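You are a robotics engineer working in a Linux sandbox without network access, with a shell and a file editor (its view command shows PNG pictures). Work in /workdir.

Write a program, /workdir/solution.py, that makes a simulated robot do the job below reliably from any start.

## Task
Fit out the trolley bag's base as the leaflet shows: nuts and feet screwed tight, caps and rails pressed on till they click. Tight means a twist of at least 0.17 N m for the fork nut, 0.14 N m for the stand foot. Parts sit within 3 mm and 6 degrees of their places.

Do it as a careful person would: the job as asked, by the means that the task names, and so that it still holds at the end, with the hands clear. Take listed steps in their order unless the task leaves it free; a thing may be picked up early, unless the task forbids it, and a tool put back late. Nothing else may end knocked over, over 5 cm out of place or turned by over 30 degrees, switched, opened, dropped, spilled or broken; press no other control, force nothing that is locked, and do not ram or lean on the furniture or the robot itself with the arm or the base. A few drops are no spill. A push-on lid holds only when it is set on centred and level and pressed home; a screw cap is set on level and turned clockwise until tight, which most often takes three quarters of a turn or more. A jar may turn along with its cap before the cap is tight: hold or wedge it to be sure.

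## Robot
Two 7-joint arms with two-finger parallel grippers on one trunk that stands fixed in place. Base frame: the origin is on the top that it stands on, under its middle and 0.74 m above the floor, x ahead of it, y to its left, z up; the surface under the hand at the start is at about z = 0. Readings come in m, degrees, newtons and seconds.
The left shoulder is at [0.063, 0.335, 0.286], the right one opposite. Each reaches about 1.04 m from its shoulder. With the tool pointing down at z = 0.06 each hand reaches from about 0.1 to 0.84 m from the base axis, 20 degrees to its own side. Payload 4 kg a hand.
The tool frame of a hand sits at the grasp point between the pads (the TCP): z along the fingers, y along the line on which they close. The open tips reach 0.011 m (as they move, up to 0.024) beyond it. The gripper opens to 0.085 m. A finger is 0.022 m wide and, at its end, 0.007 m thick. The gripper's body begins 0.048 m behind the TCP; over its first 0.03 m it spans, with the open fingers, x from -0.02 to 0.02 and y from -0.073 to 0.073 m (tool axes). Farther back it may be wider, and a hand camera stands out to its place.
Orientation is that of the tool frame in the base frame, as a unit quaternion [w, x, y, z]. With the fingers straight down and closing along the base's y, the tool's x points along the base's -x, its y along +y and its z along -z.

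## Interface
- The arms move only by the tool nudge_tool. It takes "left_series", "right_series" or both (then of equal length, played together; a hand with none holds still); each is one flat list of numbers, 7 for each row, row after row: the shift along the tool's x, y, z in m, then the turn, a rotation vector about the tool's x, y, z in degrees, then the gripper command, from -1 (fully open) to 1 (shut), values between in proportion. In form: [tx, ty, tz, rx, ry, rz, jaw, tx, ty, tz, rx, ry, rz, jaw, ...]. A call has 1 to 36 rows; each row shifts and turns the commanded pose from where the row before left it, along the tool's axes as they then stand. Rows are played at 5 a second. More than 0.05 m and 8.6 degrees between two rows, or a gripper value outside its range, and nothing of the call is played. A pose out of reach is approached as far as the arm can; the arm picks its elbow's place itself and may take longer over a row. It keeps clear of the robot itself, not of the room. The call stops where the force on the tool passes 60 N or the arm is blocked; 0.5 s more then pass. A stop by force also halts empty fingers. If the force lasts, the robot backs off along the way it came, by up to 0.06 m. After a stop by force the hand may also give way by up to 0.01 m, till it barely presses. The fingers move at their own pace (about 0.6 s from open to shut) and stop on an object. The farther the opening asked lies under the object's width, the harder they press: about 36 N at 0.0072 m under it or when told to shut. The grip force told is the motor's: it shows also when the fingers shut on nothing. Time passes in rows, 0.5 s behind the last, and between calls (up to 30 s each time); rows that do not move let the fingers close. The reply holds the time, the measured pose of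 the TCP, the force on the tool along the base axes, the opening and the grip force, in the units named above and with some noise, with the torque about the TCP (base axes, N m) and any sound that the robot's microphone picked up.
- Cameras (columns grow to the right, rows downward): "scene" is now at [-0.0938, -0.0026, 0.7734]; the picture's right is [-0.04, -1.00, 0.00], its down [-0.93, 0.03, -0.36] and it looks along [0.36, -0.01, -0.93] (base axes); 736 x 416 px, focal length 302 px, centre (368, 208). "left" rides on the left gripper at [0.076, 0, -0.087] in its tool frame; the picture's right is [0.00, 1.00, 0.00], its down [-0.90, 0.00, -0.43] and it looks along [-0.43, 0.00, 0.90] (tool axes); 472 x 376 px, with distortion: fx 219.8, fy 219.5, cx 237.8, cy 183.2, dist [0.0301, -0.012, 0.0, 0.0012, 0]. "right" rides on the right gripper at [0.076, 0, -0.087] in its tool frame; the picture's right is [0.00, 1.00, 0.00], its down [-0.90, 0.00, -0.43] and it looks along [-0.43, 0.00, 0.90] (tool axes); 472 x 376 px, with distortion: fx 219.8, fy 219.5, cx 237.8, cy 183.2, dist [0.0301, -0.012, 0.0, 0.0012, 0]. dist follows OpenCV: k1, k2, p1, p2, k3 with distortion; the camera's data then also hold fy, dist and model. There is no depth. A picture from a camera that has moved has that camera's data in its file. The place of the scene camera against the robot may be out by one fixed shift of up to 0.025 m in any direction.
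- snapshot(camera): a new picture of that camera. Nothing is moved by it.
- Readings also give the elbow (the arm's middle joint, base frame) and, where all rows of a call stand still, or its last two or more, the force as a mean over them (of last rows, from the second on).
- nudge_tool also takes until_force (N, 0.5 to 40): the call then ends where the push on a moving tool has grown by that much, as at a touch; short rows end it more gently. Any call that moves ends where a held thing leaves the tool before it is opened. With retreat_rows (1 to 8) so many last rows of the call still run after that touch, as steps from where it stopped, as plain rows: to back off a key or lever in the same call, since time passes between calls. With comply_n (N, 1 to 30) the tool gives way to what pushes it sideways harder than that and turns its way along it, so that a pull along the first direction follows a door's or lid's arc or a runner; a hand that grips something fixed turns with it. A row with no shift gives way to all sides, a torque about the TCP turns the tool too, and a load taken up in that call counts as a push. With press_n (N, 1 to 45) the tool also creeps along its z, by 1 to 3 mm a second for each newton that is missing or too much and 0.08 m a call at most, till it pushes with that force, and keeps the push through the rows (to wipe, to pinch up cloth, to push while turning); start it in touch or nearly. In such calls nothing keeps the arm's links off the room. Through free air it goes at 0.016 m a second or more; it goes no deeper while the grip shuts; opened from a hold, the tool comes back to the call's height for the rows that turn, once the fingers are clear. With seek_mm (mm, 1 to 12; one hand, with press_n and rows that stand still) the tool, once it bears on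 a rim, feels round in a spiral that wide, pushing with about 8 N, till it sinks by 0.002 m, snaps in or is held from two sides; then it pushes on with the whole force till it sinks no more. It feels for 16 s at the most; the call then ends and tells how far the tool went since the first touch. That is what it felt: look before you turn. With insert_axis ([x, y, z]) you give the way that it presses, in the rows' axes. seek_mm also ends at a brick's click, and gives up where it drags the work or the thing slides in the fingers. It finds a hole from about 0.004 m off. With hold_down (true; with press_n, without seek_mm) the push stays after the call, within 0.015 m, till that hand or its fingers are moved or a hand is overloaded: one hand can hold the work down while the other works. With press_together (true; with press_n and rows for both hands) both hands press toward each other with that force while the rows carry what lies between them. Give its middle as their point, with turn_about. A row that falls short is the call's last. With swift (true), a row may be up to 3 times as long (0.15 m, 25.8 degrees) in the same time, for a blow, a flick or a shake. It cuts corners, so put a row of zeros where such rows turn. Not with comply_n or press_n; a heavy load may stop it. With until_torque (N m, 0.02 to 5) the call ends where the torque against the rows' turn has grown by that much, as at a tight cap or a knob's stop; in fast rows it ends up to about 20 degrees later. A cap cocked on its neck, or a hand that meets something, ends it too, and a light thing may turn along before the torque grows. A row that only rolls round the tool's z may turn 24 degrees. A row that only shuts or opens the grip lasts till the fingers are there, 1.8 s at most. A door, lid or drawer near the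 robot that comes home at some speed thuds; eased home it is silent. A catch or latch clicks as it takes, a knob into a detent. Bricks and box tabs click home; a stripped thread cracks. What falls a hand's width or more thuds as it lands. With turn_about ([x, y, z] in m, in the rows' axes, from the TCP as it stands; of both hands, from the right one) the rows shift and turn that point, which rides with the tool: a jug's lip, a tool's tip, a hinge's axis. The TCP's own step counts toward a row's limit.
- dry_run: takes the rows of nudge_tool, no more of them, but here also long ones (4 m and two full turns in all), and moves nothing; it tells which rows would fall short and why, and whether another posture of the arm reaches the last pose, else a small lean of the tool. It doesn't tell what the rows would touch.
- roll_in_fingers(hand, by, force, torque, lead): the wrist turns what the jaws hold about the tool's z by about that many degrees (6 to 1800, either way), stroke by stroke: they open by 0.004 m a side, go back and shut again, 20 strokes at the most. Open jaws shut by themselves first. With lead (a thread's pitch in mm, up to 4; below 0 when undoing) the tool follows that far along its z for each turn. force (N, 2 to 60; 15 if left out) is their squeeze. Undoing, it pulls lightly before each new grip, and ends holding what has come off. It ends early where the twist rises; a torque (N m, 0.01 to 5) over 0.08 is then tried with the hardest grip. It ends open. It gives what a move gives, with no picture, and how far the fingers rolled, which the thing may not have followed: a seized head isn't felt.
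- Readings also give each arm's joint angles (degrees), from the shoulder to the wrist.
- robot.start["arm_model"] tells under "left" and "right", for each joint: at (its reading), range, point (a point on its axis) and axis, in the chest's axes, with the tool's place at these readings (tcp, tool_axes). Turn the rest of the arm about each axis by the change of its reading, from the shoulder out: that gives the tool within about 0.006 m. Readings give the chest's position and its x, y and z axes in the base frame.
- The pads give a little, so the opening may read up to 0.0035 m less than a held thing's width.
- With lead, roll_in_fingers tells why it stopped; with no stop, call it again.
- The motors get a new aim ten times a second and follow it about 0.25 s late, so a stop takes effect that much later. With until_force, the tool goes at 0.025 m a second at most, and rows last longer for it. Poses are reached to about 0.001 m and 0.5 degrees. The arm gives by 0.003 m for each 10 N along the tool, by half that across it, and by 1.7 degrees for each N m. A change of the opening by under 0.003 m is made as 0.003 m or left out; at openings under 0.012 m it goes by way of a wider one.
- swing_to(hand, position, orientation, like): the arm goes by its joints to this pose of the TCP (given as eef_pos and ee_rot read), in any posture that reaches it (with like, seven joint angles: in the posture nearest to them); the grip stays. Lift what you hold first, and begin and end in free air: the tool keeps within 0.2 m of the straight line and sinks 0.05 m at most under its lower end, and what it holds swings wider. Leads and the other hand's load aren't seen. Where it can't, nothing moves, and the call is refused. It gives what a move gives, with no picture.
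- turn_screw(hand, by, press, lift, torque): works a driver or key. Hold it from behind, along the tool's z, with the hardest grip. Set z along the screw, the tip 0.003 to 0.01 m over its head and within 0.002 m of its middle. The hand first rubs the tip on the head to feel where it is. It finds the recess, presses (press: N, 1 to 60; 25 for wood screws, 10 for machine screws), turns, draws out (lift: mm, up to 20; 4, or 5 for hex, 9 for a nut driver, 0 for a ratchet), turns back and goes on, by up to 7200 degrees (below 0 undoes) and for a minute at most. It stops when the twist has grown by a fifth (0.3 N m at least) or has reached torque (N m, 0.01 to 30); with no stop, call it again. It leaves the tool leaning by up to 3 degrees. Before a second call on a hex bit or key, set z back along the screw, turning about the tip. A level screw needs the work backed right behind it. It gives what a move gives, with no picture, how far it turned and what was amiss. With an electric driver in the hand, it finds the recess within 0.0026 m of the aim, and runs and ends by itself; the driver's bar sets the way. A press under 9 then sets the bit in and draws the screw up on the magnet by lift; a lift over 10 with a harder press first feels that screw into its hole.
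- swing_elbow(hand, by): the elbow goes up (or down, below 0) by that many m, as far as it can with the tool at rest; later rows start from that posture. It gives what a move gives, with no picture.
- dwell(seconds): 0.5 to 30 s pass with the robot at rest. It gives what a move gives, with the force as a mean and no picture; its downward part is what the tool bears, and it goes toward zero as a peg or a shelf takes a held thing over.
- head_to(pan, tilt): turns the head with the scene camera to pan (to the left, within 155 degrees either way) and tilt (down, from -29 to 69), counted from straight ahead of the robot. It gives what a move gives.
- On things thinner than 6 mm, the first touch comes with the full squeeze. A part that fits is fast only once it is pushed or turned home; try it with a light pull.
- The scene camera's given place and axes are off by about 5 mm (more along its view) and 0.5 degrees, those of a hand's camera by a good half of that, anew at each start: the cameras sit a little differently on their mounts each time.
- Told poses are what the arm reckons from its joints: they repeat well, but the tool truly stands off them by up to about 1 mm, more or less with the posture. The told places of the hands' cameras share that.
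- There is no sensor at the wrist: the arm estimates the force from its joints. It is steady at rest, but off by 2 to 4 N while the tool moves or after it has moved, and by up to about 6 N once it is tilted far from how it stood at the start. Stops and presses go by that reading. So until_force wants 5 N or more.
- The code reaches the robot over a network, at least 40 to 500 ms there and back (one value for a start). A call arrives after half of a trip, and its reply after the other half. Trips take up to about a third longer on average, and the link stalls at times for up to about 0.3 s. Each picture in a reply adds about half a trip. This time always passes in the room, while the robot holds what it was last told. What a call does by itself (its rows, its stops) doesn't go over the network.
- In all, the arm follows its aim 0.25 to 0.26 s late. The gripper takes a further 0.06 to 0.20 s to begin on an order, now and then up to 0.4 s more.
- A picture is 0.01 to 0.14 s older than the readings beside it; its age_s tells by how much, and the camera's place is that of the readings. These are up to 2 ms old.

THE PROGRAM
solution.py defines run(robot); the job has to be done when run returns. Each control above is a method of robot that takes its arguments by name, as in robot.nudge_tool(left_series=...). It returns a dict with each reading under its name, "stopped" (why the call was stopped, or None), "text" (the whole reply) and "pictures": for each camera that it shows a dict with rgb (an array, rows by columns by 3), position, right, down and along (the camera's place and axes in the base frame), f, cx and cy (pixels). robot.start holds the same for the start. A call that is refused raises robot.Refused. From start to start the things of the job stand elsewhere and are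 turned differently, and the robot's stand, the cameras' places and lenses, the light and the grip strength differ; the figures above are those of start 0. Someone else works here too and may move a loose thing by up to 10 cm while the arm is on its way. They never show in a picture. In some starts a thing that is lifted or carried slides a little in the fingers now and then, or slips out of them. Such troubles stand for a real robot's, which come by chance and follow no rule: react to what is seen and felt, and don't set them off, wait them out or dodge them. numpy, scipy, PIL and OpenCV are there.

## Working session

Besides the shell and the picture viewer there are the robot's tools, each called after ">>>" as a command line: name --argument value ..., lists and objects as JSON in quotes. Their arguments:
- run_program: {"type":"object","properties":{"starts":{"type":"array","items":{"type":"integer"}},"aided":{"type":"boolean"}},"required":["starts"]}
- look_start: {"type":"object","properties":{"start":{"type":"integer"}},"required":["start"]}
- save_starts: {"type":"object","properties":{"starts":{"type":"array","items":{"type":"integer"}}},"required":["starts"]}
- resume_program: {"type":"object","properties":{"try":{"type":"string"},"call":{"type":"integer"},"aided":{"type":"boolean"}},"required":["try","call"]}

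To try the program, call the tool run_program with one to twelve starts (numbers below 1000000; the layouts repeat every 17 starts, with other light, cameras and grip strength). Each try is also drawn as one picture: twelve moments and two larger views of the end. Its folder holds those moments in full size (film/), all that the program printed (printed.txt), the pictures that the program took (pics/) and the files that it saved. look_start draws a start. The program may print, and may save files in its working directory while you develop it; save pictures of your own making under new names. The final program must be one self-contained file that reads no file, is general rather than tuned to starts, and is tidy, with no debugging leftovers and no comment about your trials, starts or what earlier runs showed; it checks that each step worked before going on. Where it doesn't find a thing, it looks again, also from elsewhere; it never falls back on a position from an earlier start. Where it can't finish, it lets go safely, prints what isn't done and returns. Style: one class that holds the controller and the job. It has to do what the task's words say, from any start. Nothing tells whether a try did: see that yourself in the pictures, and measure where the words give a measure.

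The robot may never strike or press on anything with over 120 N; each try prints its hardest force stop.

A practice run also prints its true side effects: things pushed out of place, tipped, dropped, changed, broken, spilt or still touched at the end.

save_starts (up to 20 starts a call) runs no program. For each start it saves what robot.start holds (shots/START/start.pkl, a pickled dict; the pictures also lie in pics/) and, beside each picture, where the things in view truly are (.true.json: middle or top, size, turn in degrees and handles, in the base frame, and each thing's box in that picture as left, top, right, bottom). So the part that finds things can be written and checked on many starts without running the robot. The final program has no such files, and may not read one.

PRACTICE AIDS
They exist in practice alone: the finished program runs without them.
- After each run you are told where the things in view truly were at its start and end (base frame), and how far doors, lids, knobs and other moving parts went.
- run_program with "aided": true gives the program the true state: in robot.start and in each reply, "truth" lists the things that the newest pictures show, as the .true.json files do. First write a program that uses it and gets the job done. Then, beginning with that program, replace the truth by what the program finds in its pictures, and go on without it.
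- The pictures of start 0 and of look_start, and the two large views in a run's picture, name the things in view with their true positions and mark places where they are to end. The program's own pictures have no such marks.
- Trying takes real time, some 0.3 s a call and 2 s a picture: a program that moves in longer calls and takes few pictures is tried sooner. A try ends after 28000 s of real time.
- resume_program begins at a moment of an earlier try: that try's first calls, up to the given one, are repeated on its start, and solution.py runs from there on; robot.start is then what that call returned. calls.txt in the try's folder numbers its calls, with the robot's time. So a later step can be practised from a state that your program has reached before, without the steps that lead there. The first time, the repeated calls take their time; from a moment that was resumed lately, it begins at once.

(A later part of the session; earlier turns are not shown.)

```bash
cd /workdir && cat src/h_*.py
```

```text
    # ------------------------------------------------------------ taking pictures

    def shoot(self, camera):
        picture = self.call("snapshot", camera=camera)["pictures"][camera]
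        view = make_view({**picture, "position": picture["position"] + self.offsets.get(camera, 0 * Z)}, self.mounts[camera])
        view.tool = self.tool(camera) if camera in HANDS else None
        view.hands = [(hand_model(round(self.width(hand) / MM)).shape, self.tool(hand)) for hand in HANDS]
        if self.held:
            view.hands.append((self.held.kind.shape, self.tool(self.held.hand) @ self.held.in_hand))
        view.links = MAST + [link for hand in HANDS for link in self.links(hand, self.joints(hand))[:5 - (hand == camera)]]
        return view

    def look(self, camera):
        view = self.shoot(camera)
        read_colours(view, self.pan)
        return view

    def in_sight(self, hand, joints, target):
        """Whether the robot itself leaves the hand's camera a free line to the target."""
        line = np.linspace((forward(self.arms[hand], joints)[0] @ CAMERA)[:3, 3], target, 20)
        return all(along_segment(a, b, line).min() > radius - 0.005
                   for a, b, radius in MAST + self.resting[other_hand(hand)] + self.links(hand, joints)[:3])

    def look_at(self, hands, target, distance, options):
        """Looks at the target from the easiest of the options, (cost, yaw, pitch); returns the view, or None."""
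        best, sight_line = None, CAMERA[:3, :3] @ unit((0, -0.33, 1))
        for (cost, yaw, pitch), hand in itertools.product(sorted(options), hands):
            cost += 3 * (other_hand(hand) not in self.parked)
            tool = pose_of(target) @ pointing_down(yaw, pitch) @ pose_of(-distance * sight_line - CAMERA[:3, 3])
            if (best and cost > best[0]) or not self.hand_has_room(tool, OPEN, self.obstacles(), 0.03):
                continue
            reach = self.posture(hand, tool, OPEN, self.joints(hand))
            cost += reach.cost + reach.cramped if reach else np.inf
            if (cost < (best[0] if best else np.inf) and self.in_sight(hand, reach.joints, target)
                    and self.posture(hand, self.raised(hand, tool), OPEN, reach.joints, 60)):
                best = cost, hand, tool, reach.joints
        if not best:
            return None
        _, hand, tool, joints = best
        if self.jaws[hand] < OPEN:
            self.lift(hand)
            self.grip(hand, OPEN)
        try:
            self.travel(hand, tool, joints)
        except Stuck:
            return None
        return self.look(hand)

    def overlook(self, hand, pose, like):
        """Looks at where the hand is to go, from higher up and, if there is room, from the side."""
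        vantages = [self.raised(hand, pose @ shift(y=sideways)) for sideways in (0.05, -0.05)]
        vantages.sort(key=lambda vantage: apart(vantage, self.tool(hand))[0])
        roomy = [vantage for vantage in vantages if (reach := self.posture(hand, vantage, OPEN, like, 70)) and reach.cramped < 2]
        self.travel(hand, roomy[0] if roomy else self.raised(hand, pose), like)
        return self.look(hand)

    def descend(self, hand, pose):
        """Moves over the pose and down to it."""
        above = self.raised(hand, pose)
        if apart(above, pose)[0] > 0.02:
            self.slide(hand, above)
        self.slide(hand, pose, 0.018)
        if not self.is_at(hand, pose, 0.01):
            raise Stuck(f"the {hand} hand doesn't get down to its work")

    # ------------------------------------------------------------ finding the pan

    def find_pan(self):
        """Finds the pan roughly with the scene camera, turning the head if need be."""
        pan, tilt = self.state["head pan, tilt"]
        for turned in (0, 20, -20):
            if turned:
                self.call("head_to", pan=pan + turned, tilt=tilt)
            pose = spot_pan(self.shoot("scene"))
            if pose is not None:
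                self.pan = pose
                return
        raise Stuck("the pan is not in sight")

    def calibrate(self, hand):
        """Finds the pan and how the hand's camera sits, from views all round; returns the pan's pose and the views."""
        side, facing = SIDES[hand], heading(self.pan[:3, 3] - self.arms[hand].shoulder)
        close = [self.look_at([hand], self.pan[:3, 3], 0.24, [
            (abs(more) / 15 + abs(steeper) / 10, facing + side * yaw + more, pitch + steeper)
            for more in range(-45, 46, 15) for steeper in (0, -10, 10)]) for yaw, pitch in ((-60, 0), (-150, 15), (-240, -10))]
        wide = [self.look_at([hand], carry(self.pan, (x, side * y, -0.027)), 0.33, [
            (abs(pitch - 10) / 15, yaw, pitch) for yaw in range(0, 360, 30) for pitch in (-20, -5, 10, 25)])
            for x, y in ((0.1, 0.32), (-0.15, 0.2))]
        close, views = [view for view in close if view], [view for view in close + wide if view]
        if len(close) < 2:
            raise Stuck(f"the {hand} hand gets no view of the pan")
        belief, camera = (self.pan, stiffness((30, 30, 0.2, 0.05, 0.05, 5))), stiffness((2.5, 2.5, 5, 0.3, 0.3, 0.3))
        for view in views:
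            view.matter = redness(view)
        fit = refine(PAN, self.pan, close, (30, 20, 12, 6), belief, camera=camera)
        for view in views:
            view.pose = view.told @ fit.mount
        fit = refine(PAN, fit.pose, views, (8, 4, 3, 2), belief, camera=camera)
        for view in views:
            view.matter = 1 - view.matter
        fit = refine(FITTED_PAN, fit.pose, views, (3, 2, 2), belief, camera=camera)
        if fit.share < 0.4:
            raise Stuck(f"the {hand} hand's camera doesn't make out the pan")
        self.mounts[hand] = fit.mount
        return fit.pose, views

    def survey(self):
        """Finds the pan and the parts that lie in plain view."""
        for hand in HANDS:
            self.park(hand)
        self.find_pan()
        scene, pans, views = self.look("scene"), [], []
        for hand in HANDS:
            pan, seen = self.calibrate(hand)
            self.pan, pans, views = levelled(pan), pans + [pan], views + seen
        self.pan = levelled(np.mean(pans, axis=0))
        fixed, camera = (self.pan, stiffness([0.01] * 6)), stiffness((15, 15, 15, 0.5, 0.5, 0.5))
        scene.matter = redness(scene)
        refine(PAN, self.pan, [scene], (16, 8, 4, 2), fixed, camera=camera)
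        scene.matter = None
        self.mounts["scene"] = refine(make_shape(PAN.pieces + BOARD.pieces, spacing=5), self.pan, [scene], (4, 2, 2), fixed,
                                      camera=camera).mount
        for view in (*views, scene):
            read_colours(view, self.pan)
        self.study([*views, scene])

    def sight_pan(self, slot, views):
        """The pan's pose as these views of a slot show it."""
        near = tuple(other for other in self.slots
                     if other.done and other is not slot and apart(other.pose, slot.pose)[0] < 0.1)
        others = [(part.kind.shape, part.pose) for part in self.parts] + [
            (other.kind.shape, self.pan @ other.pose) for other in self.slots if other.filled and other not in near]
        red = [Bag(**{**vars(view), "matter": redness(view)}) for view in views]
        fit = max((refine(assembly(near), self.pan, red, reaches, (self.pan, stiffness((3, 3, 0.6, 0.1, 0.1, 1))), others)
                   for reaches in ((3, 2, 2), (12, 6, 3, 2))), key=lambda fit: fit.share - apart(fit.pose, self.pan)[0] / 0.1)
        self.log("  pan share", fit.share, fit.length)  #D
        if fit.share < 0.35:
            self.find_pan()
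            raise Stuck("the pan isn't where it was")
        self.pan = levelled(fit.pose)
        if slot.kind in (WHEEL, PIN, AXLE_CAP):
            belief = fit.pose, stiffness((0.5, 0.5, 0.3, 0.05, 0.05, 0.2))
            plain = [Bag(**{**vars(view), "matter": None}) for view in views]
            fit = refine(assembly(tuple(slot.hosts), False), fit.pose, plain, (3, 2), belief, others)
        return fit.pose

    def standoff(self, slot, pan, views):
        """How far the views show the slot's part to stand out of its seat; None if it isn't there."""
        seat, way = pan @ slot.pose, pan[:3, :3] @ slot.way
        others = [(other.kind.shape, pan @ other.pose) for other in self.slots if other.filled and other is not slot]
        hold, plain = stiffness((0.6, 0.6, 0.6, 1, 1, 1)), [Bag(**{**vars(view), "matter": None}) for view in views]
        fits = [refine(slot.kind.shape, start, plain, (2, 2), (start, hold), others)
                for start in (moved(seat, -way * out) for out in np.arange(0, 15, 2) * MM)]
        self.log("  standoff", np.array([fit.share for fit in fits]), fits[0].length)  #D
        best = max(fits, key=lambda fit: fit.share + 0.15 * (fit is fits[0]))
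        return (seat[:3, 3] - best.pose[:3, 3]) @ way if best.share > 0.3 else None

    def fit_held(self, view, guess, slides=(0, 3, -3, 6), tips=(0, 4, -4, 9, -9), grounded=False):
        """How the part lies between the fingers, sought from the guess after slides (mm) and tips (degrees).

        One picture doesn't tell its depth: a part on the ground is sought sideways, and a carried one downwards.
        """
        kind, best = self.held.kind, None
        riding = [Bag(**{**vars(view), "pose": inverse(view.tool) @ view.pose, "blind": None, "matter": None})]
        fingers = [(hand_model(round(self.width(self.held.hand) / MM)).shape, np.eye(4))]
        axes = aligning(Z, unit(-view.tool[2, :3] * (1, 0, 1) + 1e-6 * Z)) @ turn(Y, 90 * grounded)
        hold, pivot = stiffness((0.08, 0.1, 0.5, 0.1, 0.4, 0.1), axes), carry(guess, kind.shape.middle) * Z
        for slid, tipped in itertools.product(slides, tips):
            start = pose_of(pivot + axes[:3, 2] * slid * MM) @ turn(Y, tipped) @ pose_of(-pivot) @ guess
            fit = refine(kind.shape, start, riding, (3, 2, 2), (start, hold), fingers, swell=0.5)
            distance, angle = apart(fit.pose, guess)
            fit.merit = fit.share - min(0.2, 0.018 * (distance / MM + angle))
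            best = max(best or fit, fit, key=lambda fit: fit.merit)
            if best.merit > 0.75:
                break
        return best

    def sight_held(self, view, grounded=False, flips=()):
        """Finds anew how the part lies between the fingers; if that is unclear, it may have slid far, or be another way up."""
        held = self.held
        fits = [self.fit_held(view, held.in_hand, grounded=grounded)]
        if fits[0].share < 0.45 and not grounded:
            fits.append(self.fit_held(view, held.in_hand, range(0, 25, 4), range(-35, 36, 7)))
        if fits[0].share < 0.72:
            fits += [self.fit_held(view, turned_over(held.kind, held.in_hand, angle)) for angle in flips]
        self.log("  held share", np.array([(fit.share, fit.merit) for fit in fits]).ravel(), fits[0].length)  #D
        best = max(fits, key=lambda fit: fit.merit)
        if best.share > (0.4 if best is fits[0] else 0.55):
            held.in_hand = best.pose

    # ------------------------------------------------------------ finding the parts

    def lacking(self, kind):
        return (kind.count - sum(part.kind is kind for part in self.parts)
                - sum(slot.kind is kind and slot.filled for slot in self.slots))

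    def showing(self, views, points, but=None):
        """The finest views that show most of the points, weighed for what lies there, and what may hide it."""
        middle, things = points.mean(0), self.things(but)
        others = [(PAN, self.pan)] + [(shape, pose) for shape, pose in things
                                      if np.linalg.norm(carry(pose, shape.middle) - middle) < 0.15]
        views = sorted((view for view in views if visible(view, points, others).mean() > 0.55),
                       key=lambda view: pixel_size(view, middle))[:3]
        views = [view for view in views if pixel_size(view, middle) < 2.2 * pixel_size(views[0], middle)]
        for view in views:
            weigh(view, things)
        return views, others

    def recognise(self, views, place, reach, kinds=KINDS, laid=0 * Z):
        """Adds the part that lies near the place, if there is one, and returns it; its z may be known to be `laid` one way."""
        views, others = self.showing(views, place + 0.01 * np.array([0 * X, X, -X, Y, -Y]))
        kinds = [kind for kind in kinds if any(slot.kind is kind and not slot.filled for slot in self.slots)]
        fits = identify(views, place, self.pan, others, kinds, reach) if views and kinds else []
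        part = max(fits, default=None, key=lambda fit: fit.score * (1 if self.lacking(fit.kind) > 0 else 0.85)
                   * (0.7 if fit.kind in LOOKALIKES and fit.pose[:3, 2] @ laid < -0.6 else 1))
        if part and plausible(part) and any(stands_out(part, view) for view in views):
            part.grain, part.visited, part.laid = pixel_size(views[0], place), False, laid
            self.parts.append(part)
            return part
        return None

    def recheck(self, part, views, closely):
        """Sees whether the part still lies as known, and learns more of it from finer views."""
        middle = middle_of(part)
        shown, others = self.showing(views, carry(part.pose, part.kind.skin[::3]), part)
        if not shown:
            return
        grain = pixel_size(shown[0], middle)
        if part.cradle is None:
            fit = examine(part.kind, part.pose, shown, self.pan, others, part.rest, slack=0.005)
        else:
            fit = examine_cradle(part.kind, part.cradle, shown, self.pan, others)
        if not closely or grain > 0.7 * part.grain:
            if plausible(fit) and fit.share > min(0.55, part.share - 0.15) and grain < 1.2 * part.grain:
                vars(part).update(vars(fit))
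                return
            if grain >= 1.2 * part.grain and fit.cover > 0:
                return
        self.parts.remove(part)
        found = self.recognise(views, middle, 0.016, laid=part.laid)
        if found and part.grain < np.inf and found.share < min(0.55, part.share - 0.1) and found.score < 1.15 * fit.score:
            self.parts[-1] = part

    def study(self, views, closely=False):
        """Brings what is known of the loose parts up to date."""
        for part in list(self.parts):
            self.recheck(part, views, closely)
        for kind, pose in CRADLES:
            place = carry(self.pan @ pose, kind.shape.middle)
            if self.lacking(kind) > 0 and all(np.linalg.norm(middle_of(part) - place) > 0.02 for part in self.parts):
                self.recognise(views, place, 0.004, [kind])
        tried = []
        for view in views:
            while True:
                weigh(view, self.things())
                places = [place for place in blobs(view, self.pan) if all(np.linalg.norm(place - old) > 0.015 for old in tried)]
                if not places:
                    break
                tried.append(places[0])
                self.recognise(views, places[0], 0.036)
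        cells = self.cells()
        for view in views:
            seen = visible(view, cells, [(PAN, self.pan)] + self.things())
            missed = ramp(np.linalg.norm(cells - view.pose[:3, 3], axis=1) / view.focal[0], 0.8 * MM, 4.5 * MM).clip(0.05)
            self.unseen *= np.where(seen, missed, 1).reshape(self.unseen.shape)

    def cells(self):
        cells = carry(self.pan, CELLS.reshape(-1, 3))
        return np.c_[cells[:, :2], ground_under(self.pan, cells) + 0.01]

    def suspect(self, place):
        """Notes that a part may now lie anywhere, most likely near the place."""
        distance = np.linalg.norm((self.cells() - place)[:, :2], axis=1).reshape(self.unseen.shape)
        self.unseen += 0.2 + 3 / (1 + (distance / 0.1) ** 2)

    def forget(self, kind):
        """Forgets the parts of the kind, and all doubtful ones, so that they are sought anew."""
        for part in [part for part in self.parts if part.kind is kind or part.share < 0.6]:
            self.parts.remove(part)
            self.suspect(part.pose[:3, 3])

    def search(self, kind, least):
        """Looks about, at least so often, till all the parts of the kind are known: at doubtful parts and unseen places."""
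        for turn_number in range(14):
            if self.lacking(kind) <= 0 and turn_number >= least:
                return
            if turn_number % 5 == 0:
                self.study([self.look("scene")])
                continue
            cells = self.cells()
            likely = np.clip(1 - np.linalg.norm(np.maximum(np.abs(CELLS - (-0.03, 0, 0)) - (0.24, 0.46, 0), 0), axis=2) / 0.2, 0.1, 1)
            chances = cv2.GaussianBlur(self.unseen * likely, (0, 0), 2).ravel()
            leads = [(chances.max(), cells[chances.argmax()], None)]
            leads += [(2 if self.lacking(part.kind) < 0 else 0.1 * (part.grain > MM), middle_of(part), part)
                      for part in self.parts if not part.visited]
            _, place, part = max(leads, key=lambda lead: lead[0])
            if part:
                part.visited = True
            else:
                self.unseen *= np.where(np.linalg.norm(cells - place, axis=1) < 0.06, 0.4, 1).reshape(self.unseen.shape)
            view = self.look_at(HANDS, place, 0.2 if part else 0.26, [
                (abs(pitch) / 12, yaw, pitch) for yaw in range(0, 360, 30) for pitch in (-35, -15, 0, 20)])
            if view:
                self.study([view], closely=True)
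```

```bash
cd /workdir && cat src/i_*.py
```

```text
    # ------------------------------------------------------------ planning grasps

    def jaw_room(self, tool, width, obstacles, own):
        """How wide the fingers may stand on their way to the pose, as (cost, opening), or None."""
        if not self.hand_has_room(tool, width, obstacles, 0.5 * MM):
            return None
        for cost, margin, gap in ((0, 16, 5), (0.7, 12, 3.5), (1.5, 8, 2.2), (3, 6, 1.2), (5, 4, 0.6)):
            opening = min(OPEN, width + margin * MM)
            if all(self.hand_has_room(moved(tool, Z * lift * MM), opening, obstacles + own, (lift + 0.4) * MM, APPROACH)
                   for lift in (gap, 0)):
                return cost, opening
        return None

    def access(self, hand, options, width, obstacles, own=(), start=None, further=lambda tool: [], load=None):
        """The easiest of the options, (cost, tool pose), at which the hand can come in and grip that width.

        The arm must also get to the `further` poses from there, and a load must have room around it.
        """
        options = [(cost + 2 * sum(alike(tool, failed) for failed in self.failures), tool) for cost, tool in options]
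        ranked = [(cost + reach[0], cost, tool) for cost, tool in options for reach in self.ranked_postures(hand, tool, start)[:1]]
        best = None
        for least, cost, tool in sorted(ranked, key=lambda entry: entry[0]):
            if best and least >= best.cost:
                break
            if load is not None and not self.has_room(carry(moved(tool, Z * 0.012), load), obstacles, 0.011):
                continue
            jaws = self.jaw_room(tool, width, obstacles, list(own))
            reach = jaws and self.posture(hand, tool, jaws[1], start)
            if not reach:
                continue
            back = tool @ shift(z=-APPROACH)
            onward = [moved(tool, Z * TRAVEL_HEIGHT), back, moved(back, Z * max(0, TRAVEL_HEIGHT + 0.03 - back[2, 3])), *further(tool)]
            reaches = list(itertools.takewhile(bool, (self.posture(hand, pose, jaws[1], reach.joints, 95) for pose in onward)))
            if len(reaches) == len(onward):
                cost += jaws[0] + reach.cost + max(other.cramped for other in (reach, *reaches))
                cost += 4 * (not self.in_sight(hand, reach.joints, tool[:3, 3]))
                if not best or cost < best.cost:
                    best = Bag(cost=cost, hand=hand, tool=tool, opening=jaws[1], joints=reach.joints)
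        return best

    def pick_poses(self, part, grasp, near):
        """(cost, tool pose) for taking the part with this grasp; given an earlier pick, only those near it."""
        tools = part.pose @ part.kind.twins @ grasp.pose
        return [(grasp.cost + lean / 12, tool) for lean, tool in zip(lean_of(tools), tools)
                if lean <= MAX_LEAN and (near is None or alike(tool, near.tool))]

    def picking(self, part, hand, grasp, options):
        """The easiest of the options for taking the part."""
        return self.access(hand, options, grasp.width, self.obstacles(part), [(part.kind.shape, part.pose)], self.joints(hand))

    def placing(self, slot, hand, grasp, start=None, lean_limit=1):
        """The easiest way to bring a part so grasped into the slot."""
        def further(tool):
            rolls = (-65, -30, 30, 65) if slot.kind in TIGHT else ()
            return [self.before(slot, tool)] + [tool @ turn(Z, roll) for roll in rolls]

        tools = self.pan @ slot.pose @ slot.kind.twins @ grasp.pose
        inward = (slot.kind is AXLE_CAP) * (tools[:, :3, 0] @ self.way(slot) < 0)
        options = [(lean / 5 + 6 * hidden, tool) for lean, hidden, tool in zip(lean_of(tools), inward, tools)
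                   if lean <= lean_limit + 30 * (slot.kind is WHEEL)]
        return options and self.access(hand, options, grasp.width, self.obstacles(slot), start=start, further=further)

    def way(self, slot):
        return self.pan[:3, :3] @ slot.way

    def before(self, slot, tool):
        return moved(tool, -slot.free * self.way(slot))

    def stands(self, kind, grasp, rest):
        """(cost, tool pose) for setting the part down on that rest at the origin, upright or tipped within reason."""
        along = grasp.pose[:3, 2]
        rest = max(kind.twins[:, :3, :3] @ rest, key=lambda down: down @ along)
        full, (most, crest) = angle_between(rest, along), righting(kind, rest, along)
        for lean in sorted({min(full, limit) for limit in (37, 45, 52, MAX_LEAN)}):
            tipped = full - lean
            if tipped > most:
                continue
            pose = aligning(turn(np.cross(rest, along), tipped)[:3, :3] @ rest if tipped else rest, -Z)
            pose[:3, 3] = -carry(pose, kind.shape.middle)
            part_low = carry(pose, kind.shape.corners)[:, 2].min()
            hand_low = min(carry(pose @ grasp.pose, hand_model(round(grasp.width / MM) + wider).fingers)[:, 2].min() for wider in (0, 4))
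            drop = max(0, part_low - hand_low + 0.7 * MM)
            if drop < 4 * MM and (tipped < 12 or carry(pose, kind.skin.mean(0))[2] - part_low + drop < crest + 1.5 * MM):
                yield lean / 12 + tipped / 6 + drop / MM, moved(pose @ grasp.pose, Z * (drop - part_low))

    def staging(self, kind, hand, grasp, rest, but=None, start=None):
        """The easiest way to set a part so grasped down on that rest, where both hands can get at it."""
        options = []
        for (cost, stand), place in itertools.product(self.stands(kind, grasp, rest), carry(self.pan, SPARE_PLACES)):
            one_sided = sum(not 0.23 < np.linalg.norm((place - arm.shoulder)[:2]) < 0.68 for arm in self.arms.values())
            place = pose_of((*place[:2], ground_under(self.pan, [place])[0]), self.pan[:3, :3])
            options += [(cost + 6 * one_sided, place @ turn(Z, yaw) @ stand) for yaw in range(0, 360, 30)]
        return options and self.access(hand, options, grasp.width, self.obstacles(but), start=start,
                                       load=carry(inverse(grasp.pose), kind.skin))

    def plan_direct(self, slot, part, hand, near):
        plans = []
        for grasp in part.kind.grasps:
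            if (all(grasp.cost + 3 < plan.cost for plan in plans) and (options := self.pick_poses(part, grasp, near))
                    and (place := self.placing(slot, hand, grasp)) and (pick := self.picking(part, hand, grasp, options))):
                plans.append(Bag(cost=pick.cost + place.cost, part=part, grasp=grasp, pick=pick, rest=None))
        return plans

    def plan_staged(self, part, hand, rest, near):
        ranked = []
        for grasp in part.kind.grasps:
            options = self.pick_poses(part, grasp, near)
            if options and (costs := [cost for cost, _ in self.stands(part.kind, grasp, rest)]):
                ranked.append((min(costs) + min(cost for cost, _ in options), grasp, options))
        plans = []
        for least, grasp, options in sorted(ranked, key=lambda entry: entry[0]):
            if (sum(plan.cost < least + 8 for plan in plans) < 2 and len(plans) < 6
                    and (pick := self.picking(part, hand, grasp, options))
                    and (stage := self.staging(part.kind, hand, grasp, rest, part))):
                plans.append(Bag(cost=pick.cost + stage.cost, part=part, grasp=grasp, pick=pick, rest=rest))
        return plans

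    def plan(self, slot, earlier=None):
        """How to take a part for the slot: straight there if possible, else to set it down more handily first.

        An earlier plan is only touched up: the hand keeps near where it was to go.
        """
        def cheapest(plans):
            return min(plans, default=None, key=lambda plan: (
                plan.cost + 2 * (other_hand(plan.pick.hand) not in self.parked) + 8 * (plan.part.share < 0.5)))

        def staged(rest):
            return cheapest(plan for part, hand in pairs for plan in self.plan_staged(part, hand, rest, near))

        kind, near = slot.kind, earlier and earlier.pick
        pairs = list(itertools.product([part for part in self.parts if part.kind is kind], [near.hand] if near else HANDS))
        best = cheapest(plan for part, hand in pairs for plan in self.plan_direct(slot, part, hand, near))
        if earlier:
            return best or (None if earlier.rest is None else staged(earlier.rest))
        if best and best.pick.cost > 9 and (easier := staged(kind.rests[0])) and easier.pick.cost + 5 < best.pick.cost:
            return easier
        return best or next(filter(None, map(staged, kind.rests)), None)

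    def plan_shove(self, part):
        """The easiest way to push a part that no grasp gets at along the bench, to where it has more room; or None."""
        points, obstacles, options = carry(part.pose, part.kind.skin), self.obstacles(part) + [(BACKDROP, self.pan)], []
        middle, leans = points.mean(0), [np.eye(4)] + [turn(axis, angle) for axis in (X, Y) for angle in (-30, 30)]
        for yaw in range(0, 360, 30):
            way, across = turn(Z, yaw)[:3, :2].T
            crowded = sum(not self.has_room(points + way * SHOVE * share + Z * lift * MM, obstacles, (lift - 2) * MM)
                          for share, lift in ((0.25, 3), (0.5, 3), (0.75, 3), (1, 3), (1, 8), (1, 14), (1, 20)))
            outward = way @ unit(middle - carry(self.pan, 0.05 * X)) * (ground_under(self.pan, [middle])[0] == 0)
            rear = ((points - middle) @ way)[np.abs((points - middle) @ across) < 0.015].min()
            for spin, lean, height in itertools.product(range(0, 360, 90), leans, (0.003, 0.011)):
                tool = pointing_down(yaw + spin) @ lean @ shift(z=-tip_reach(0.008))
                fingers = carry(tool, hand_model(12).fingers)
                front = (fingers[fingers[:, 2] < np.ptp(points[:, 2])] @ way).max()
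                tool = moved(tool, middle * (1, 1, 0) + way * (rear - front - 0.004)
                             + Z * (points[:, 2].min() + height - fingers[:, 2].min()))
                blocked = sum(not self.hand_has_room(moved(tool, way * SHOVE * share), 0.012, obstacles, MM)
                              for share in (0.3, 0.6, 0.9, 1.2))
                options.append((4 * (crowded + blocked) + 3 * outward + lean_of(tool) / 10 + height / 0.003, tool, way))
        accesses = [self.access(hand, [option[:2] for option in options], 0, self.obstacles(), start=self.joints(hand))
                    for hand in HANDS]
        best = min(filter(None, accesses), default=None, key=lambda access: access.cost)
        if best:
            best.part, best.way = part, next(way for _, tool, way in options if tool is best.tool)
        return best
```

```bash
cd /workdir && cat src/j_*.py src/z_*.py
```

```text
    # ------------------------------------------------------------ taking and setting down

    def take(self, slot, plan):
        """Looks closely at the part and grips it; returns the plan as it then stands, or None if that came to nothing."""
        hand, near, wide = plan.pick.hand, plan.pick.tool @ shift(z=-APPROACH), max(0.05, plan.pick.opening)
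        self.failures.append(plan.pick.tool)
        self.lift(hand)
        self.grip(hand, wide if self.hand_has_room(near, wide, self.obstacles(), 0.005) else plan.pick.opening)
        views = [self.overlook(hand, near, plan.pick.joints)]
        self.study(views)
        plan = plan if plan.part in self.parts else self.plan(slot, plan)
        if not plan or not self.hand_has_room(near := plan.pick.tool @ shift(z=-APPROACH), self.jaws[hand], self.obstacles(), MM):
            return None
        self.descend(hand, near)
        self.study(views + [self.look(hand)], closely=True)
        plan = self.plan(slot, plan)
        if not plan:
            return None
        self.slide(hand, plan.pick.tool @ shift(z=-APPROACH), opening=plan.pick.opening)
        if self.reach_in(hand, plan.pick.tool):
            missed = (inverse(self.aims[hand]) @ plan.pick.tool)[:3, 3] * (1, 0, 1)
            self.grip(hand, 0)
            if -0.0045 < self.width(hand) - plan.grasp.width < 0.003:
                self.parts.remove(plan.part)
                self.held = Bag(kind=slot.kind, hand=hand, width=plan.grasp.width, in_hand=pose_of(missed) @ inverse(plan.grasp.pose))
                self.lift(hand)
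                self.failures.pop()
                return plan
        plan.part.grain = np.inf
        self.let_go(hand, plan.pick.opening)
        return None

    def shove(self, push):
        """Pushes a part along the bench with the nearly shut fingers."""
        hand, near, middle = push.hand, push.tool @ shift(z=-APPROACH), middle_of(push.part)
        self.failures.append(push.tool)
        self.lift(hand)
        self.grip(hand, push.opening)
        self.study([self.overlook(hand, near, push.joints)])
        if push.part not in self.parts or np.linalg.norm(middle_of(push.part) - middle) > 0.005:
            return
        self.descend(hand, near)
        if self.reach_in(hand, push.tool, 0.004):
            self.feel(hand, moved(self.aims[hand], push.way * (SHOVE + 0.008)))
            self.slide(hand, moved(self.aims[hand], -push.way * 0.005))
        self.let_go(hand, push.opening)
        self.forget(push.part.kind)
        self.lift(hand)
        self.grip(hand, OPEN)
        self.study([self.look(hand)])

    def reach_in(self, hand, tool, within=0.0015):
        """Feels its way to the pose; returns whether it got there."""
        return any(self.feel(hand, tool) < within for _ in range(2))

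    def let_go(self, hand, opening):
        self.held = None
        self.grip(hand, opening)
        self.slide(hand, self.aims[hand] @ shift(z=-APPROACH), 0.015)

    def grasp_held(self):
        return Bag(pose=inverse(self.held.in_hand), width=self.held.width)

    def set_down(self, rests):
        """Sets the held part down in a free place, on the first of the rests that allows it."""
        held, hand = self.held, self.held.hand
        self.lift(hand)
        for _ in range(3):
            for rest in rests:
                if stage := self.staging(held.kind, hand, self.grasp_held(), rest, start=self.joints(hand)):
                    break
            else:
                break
            self.failures.append(stage.tool)
            self.travel(hand, self.raised(hand, stage.tool), stage.joints)
            planned = held.in_hand
            self.sight_held(self.look(hand))
            distance, angle = apart(planned, held.in_hand)
            if distance < 4 * MM and angle < 8:
                self.descend(hand, moved(stage.tool, Z * 0.025))
                self.reach_in(hand, moved(stage.tool, -Z * 0.002), 0.004)
                return self.leave(rest, stage.opening)
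        raise Stuck(f"there is no room to set down the {held.kind.name}")

    def leave(self, rest, opening):
        """Lets go of the held part where it is."""
        held = self.held
        pose = settled(held.kind, rest, self.tool(held.hand) @ held.in_hand, self.pan)
        self.parts.append(Bag(kind=held.kind, pose=pose, rest=rest, cradle=None, share=1, grain=np.inf, visited=False,
                              laid=pose[:3, 2]))
        self.suspect(pose[:3, 3])
        self.let_go(held.hand, opening)

    # ------------------------------------------------------------ fitting

    def aim(self, slot, views):
        """The tool's pose that puts the held part into the slot, as these views show the slot."""
        held, pan = self.held, self.sight_pan(slot, views)
        tools = (levelled(pan) if slot.way[2] == 0 else pan) @ slot.pose @ held.kind.twins @ inverse(held.in_hand)
        tool = min(tools, key=lambda tool: apart(tool, self.tool(held.hand))[1])
        if apart(tool, self.tool(held.hand))[1] > 15 or not self.hand_has_room(tool, held.width, self.obstacles(), -1.5 * MM):
            raise Stuck(f"the {held.kind.name} lies askew between the fingers")
        return tool

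    def gauge(self, tool):
        """Touches the held part down on the pan, with the tool turned so, to learn just how it lies between the fingers."""
        held, hand = self.held, self.held.hand
        load = carry(held.in_hand, held.kind.skin)
        for place in sorted(carry(self.pan, GAUGE_PLACES), key=lambda place: np.linalg.norm(place - tool[:3, 3])):
            probe = pose_of(place - Z * (load @ tool[2, :3]).min(), tool[:3, :3])
            if (self.has_room(carry(probe, self.outline(hand)), self.things() + [(STUDS, self.pan)], 0.004)
                    and self.posture(hand, probe, held.width, self.joints(hand), 60)):
                break
        else:
            return
        self.descend(hand, moved(probe, Z * 0.01))
        if self.feel(hand, moved(probe, -Z * 0.005), 0.002) > MM:
            self.note_touchdown()
            self.sight_held(self.look(hand), grounded=True)
            self.note_touchdown()
        self.lift(hand)

    def note_touchdown(self):
        tool = self.tool(self.held.hand)
        pose = tool @ self.held.in_hand
        self.held.in_hand = inverse(tool) @ moved(pose, Z * (PAN_TOP - carry(pose, self.held.kind.shape.corners)[:, 2].min()))

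    def line_up(self, slot, views):
        """Brings the held part before the slot and looks at both; returns the tool's pose for the part's place."""
        hand, level = self.held.hand, slot.way[2] == 0
        if level:
            self.lift(hand)
            self.gauge(self.aim(slot, views))
        if level or len(views) == 1:
            self.descend(hand, moved(self.before(slot, self.aim(slot, views)), -self.way(slot) * 0.003))
        views[1:] = [self.look(hand)]
        if not level:
            self.sight_held(views[1], flips=LOOKALIKES.get(slot.kind, ()))
        return self.aim(slot, views)

    def mount(self, slot):
        """Brings the held part into the slot, trying round about where it doesn't go in at once, and makes it fast."""
        hand = self.held.hand
        place = self.placing(slot, hand, self.grasp_held(), self.joints(hand), lean_limit=3)
        if not place:
            raise Stuck(f"the {slot.kind.name} can't be brought to its place as it is held")
        self.failures.append(place.tool)
        views = [self.overlook(hand, self.before(slot, place.tool), place.joints)]
        self.sight_held(views[0], flips=LOOKALIKES.get(slot.kind, ()))
        spiral = SPIRAL * STRIDES.get(slot.kind, (0.8, 0.8))
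        for offsets in spiral[:, None] if slot.kind is AXLE_CAP else (spiral[:4], spiral):
            aim = self.line_up(slot, views)
            self.log("aim", aim[:3, 3] * 1000)  #D
            for offset in offsets:
                goal = moved(aim, offset @ [np.cross(aim[:3, 1], self.way(slot)), aim[:3, 1]])
                self.slide(hand, self.before(slot, goal), 0.01)
                if self.drive_home(slot, hand, goal, views):
                    self.failures.pop()
                    return self.finish(slot, hand, place.opening)
                self.slide(hand, self.before(slot, goal), 0.01)
            if slot.kind is AXLE_CAP:
                self.push_pin_back(slot, hand, aim)
        raise Stuck(f"the {slot.kind.name} doesn't go into its place")

    def drive_home(self, slot, hand, goal, views):
        """Pushes the held part in along its way; returns whether it has caught on."""
        clicks = self.clicks
        short = self.feel(hand, moved(goal, self.way(slot) * 0.002), 0.003) - 0.002
        self.log("short", short)  #D
        if short > slot.caught:
            return False
        if slot.kind is NUT and self.held and short < 0.004:
            self.held.in_hand = turned_over(NUT, self.held.in_hand, 180)
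            raise Stuck("the fork nut is upside down and finds no thread")
        if slot.kind in (RAIL, HANDLE_CAP):
            for force in (13, 19, 27):
                if self.clicks == clicks:
                    self.press(hand, force)
            return self.clicks > clicks
        if slot.kind is AXLE_CAP:
            pin = slot.hosts[0]
            pushed_out = self.standoff(pin, self.sight_pan(pin, views), [self.look(hand)])
            self.log("pushed", pushed_out)  #D
            pin.done = pushed_out is not None and pushed_out < 0.0058
            return pin.done
        return True

    def push_pin_back(self, slot, hand, goal):
        """Pushes the axle pin, which the held cap has driven out, home again with the cap's back."""
        outside = moved(goal, self.way(slot) * 0.098)
        if not (self.has_room(carry(outside, self.outline(hand)), self.obstacles(), 0.004)
                and self.posture(hand, outside, self.held.width, self.joints(hand), 60)):
            raise Stuck("the axle cap has driven the pin out")
        self.lift(hand)
        self.descend(hand, outside)
        self.feel(hand, moved(goal, self.way(slot) * 0.065), 0.004)
        self.slide(hand, outside)
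        slot.hosts[0].done = True

    def screw(self, slot, hand):
        """Turns the part till it is tight; returns whether it got so. A leaning hand only starts the thread."""
        self.held = None
        for angle in [1080] * 5 if lean_of(self.aims[hand]) < 2.5 else [270]:
            reply = self.call("roll_in_fingers", hand=hand, by=angle, force=15, torque=TIGHT[slot.kind], lead=1.0)
            self.aims[hand] = self.tool(hand)
            if reply["stopped"]:
                return "twist" in reply["stopped"]
        return False

    def come_to(self, slot, accesses):
        """Takes the best of the accesses to a mounted part, as far as a close look; returns it with the pan's pose and the views."""
        accesses = [access for access in accesses if access]
        if not accesses:
            raise Stuck(f"no hand gets at the {slot.kind.name}")
        access = min(accesses, key=lambda access: access.cost + 3 * (other_hand(access.hand) not in self.parked))
        hand, on_pan = access.hand, inverse(self.pan) @ access.tool
        self.failures.append(access.tool)
        self.lift(hand)
        self.grip(hand, access.opening)
        views = [self.overlook(hand, access.tool @ shift(z=-APPROACH), access.joints)]
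        self.descend(hand, self.sight_pan(slot, views) @ on_pan @ shift(z=-APPROACH))
        views.append(self.look(hand))
        pan = self.sight_pan(slot, views)
        access.tool = pan @ on_pan
        return access, pan, views

    def squeeze(self, slot):
        """Snaps the axle cap on by pinching it against the pin's head; the opening tells whether it is on."""
        axle = self.pan @ shift(0.062, slot.side * 0.106, 0.035)
        options = [(abs(pitch) / 8, axle @ pointing_down(yaw, pitch) @ shift(z=-0.01)) for yaw in (0, 180) for pitch in (0, 20, -20)]
        access, _, _ = self.come_to(slot, [self.access(hand, options, 0.078, self.obstacles(), start=self.joints(hand))
                                           for hand in HANDS])
        hand, clicks = access.hand, self.clicks
        self.slide(hand, access.tool @ shift(z=-APPROACH))
        if self.reach_in(hand, access.tool):
            for opening in (0.072, 0.061, 0.055):
                if self.clicks == clicks:
                    self.grip(hand, opening)
        span = self.width(hand)
        slot.done = self.clicks > clicks or abs(span - 0.0688) < 0.001
        self.log("confirm", span, slot.done)  #D
        self.let_go(hand, OPEN)
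        if span < 0.066:
            self.miss(slot, [self.look(hand)])

    def finish(self, slot, hand, opening):
        """Makes the part fast where it needs more than a push, lets go and sees that it sits in its place."""
        slot.filled = True
        fast = slot.kind not in TIGHT or self.screw(slot, hand)
        slot.idle_runs += not fast
        self.let_go(hand, opening)
        if slot.kind is AXLE_CAP:
            self.squeeze(slot)
        else:
            self.confirm(slot, hand, fast)

    def confirm(self, slot, hand, fast):
        views = [self.look(hand)]
        gap = self.standoff(slot, self.sight_pan(slot, views), views)
        self.log("confirm", gap, fast)  #D
        slot.done = fast and gap is not None and gap < 0.004
        if gap is None:
            self.miss(slot, views)

    def miss(self, slot, views):
        """Notes that the slot's part isn't in it after all, and looks for it."""
        slot.filled = slot.done = False
        self.suspect(carry(self.pan, slot.pose[:3, 3]))
        self.study(views)

    def pull_off(self, slot, hand, in_hand):
        """Tries the gripped part with a light pull, and keeps it in the hand if it comes."""
        slot.idle_runs = 0
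        if self.feel(hand, self.before(slot, self.aims[hand])) < 0.003:
            slot.filled = False
            self.held = Bag(kind=slot.kind, hand=hand, width=self.width(hand), in_hand=in_hand)
            raise Stuck(f"the {slot.kind.name} finds no thread")

    def refit(self, slot):
        """Takes hold of a part that is in its slot but not home, and drives it home; one that never gets tight comes off."""
        if slot.kind is AXLE_CAP:
            return self.squeeze(slot)
        grasps = [grasp for grasp in slot.kind.grasps if grasp.cost == 0]
        access, pan, views = self.come_to(slot, [self.placing(slot, hand, grasp, self.joints(hand))
                                                 for hand in HANDS for grasp in grasps])
        hand, gap = access.hand, self.standoff(slot, pan, views)
        if gap is None:
            return self.miss(slot, views)
        tool = moved(access.tool, -self.way(slot) * gap)
        self.slide(hand, tool @ shift(z=-APPROACH))
        if self.reach_in(hand, tool):
            self.grip(hand, 0)
            if slot.idle_runs > 1 and self.width(hand) > 0.01:
                self.pull_off(slot, hand, inverse(access.tool) @ pan @ slot.pose)
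            if self.drive_home(slot, hand, access.tool, views) or gap < MM:
                return self.finish(slot, hand, access.opening)
        self.let_go(hand, access.opening)

    # ------------------------------------------------------------ the job

    def attempt(self, slot):
        if slot.filled:
            return self.refit(slot)
        self.search(slot.kind, 5 * (slot.tries % 4 == 0))
        plan = self.plan(slot)
        if not plan:
            known = [part for part in self.parts if part.kind is slot.kind]
            if slot.tries > 1 and (push := next(filter(None, map(self.plan_shove, known)), None)):
                return self.shove(push)
            self.forget(slot.kind)
            raise Stuck(f"no {slot.kind.name} can be taken" if known else f"no {slot.kind.name} is to be found")
        plan = self.take(slot, plan)
        if plan and plan.rest is None:
            self.mount(slot)
        elif plan:
            self.set_down([plan.rest])

    def make_safe(self):
        """Sets down what is held and draws the hands back from the work."""
        with contextlib.suppress(Stuck):
            if self.held:
                self.set_down(self.held.kind.rests)
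        with contextlib.suppress(Stuck):
            if held := self.held:
                tool = self.tool(held.hand)
                self.feel(held.hand, moved(tool, -Z * carry(tool, self.outline(held.hand))[:, 2].min()))
                self.leave(held.kind.rests[0], min(OPEN, held.width + 0.012))
        for hand in HANDS:
            with contextlib.suppress(Stuck):
                if not self.held and self.tool(hand)[2, 3] < TRAVEL_HEIGHT:
                    self.let_go(hand, min(OPEN, self.width(hand) + 0.008))

    def next_slot(self):
        return next((slot for slot in self.slots if not slot.done and slot.tries < 20 and all(host.done for host in slot.hosts)), None)

    def run(self):
        troubles = {}
        try:
            self.survey()
            while slot := self.next_slot():
                slot.tries += 1
                try:
                    self.attempt(slot)
                except Stuck as trouble:
                    self.log("trouble", trouble)  #D
                    troubles[slot] = trouble
                    self.make_safe()
        except Stuck as trouble:
            print("Stopped:", trouble)
        for hand in HANDS:
            with contextlib.suppress(Stuck):
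                self.park(hand)
        for slot in self.slots:
            if not slot.done:
                side = "" if slot.kind.count == 1 else " on the left" if slot.side > 0 else " on the right"
                print(f"Not done: the {slot.kind.name}{side}; {troubles.get(slot, 'it is not fast in its place')}.")
        if all(slot.done for slot in self.slots):
            print("All parts are fitted.")


def run(robot):
    Fitter(robot).run()
```

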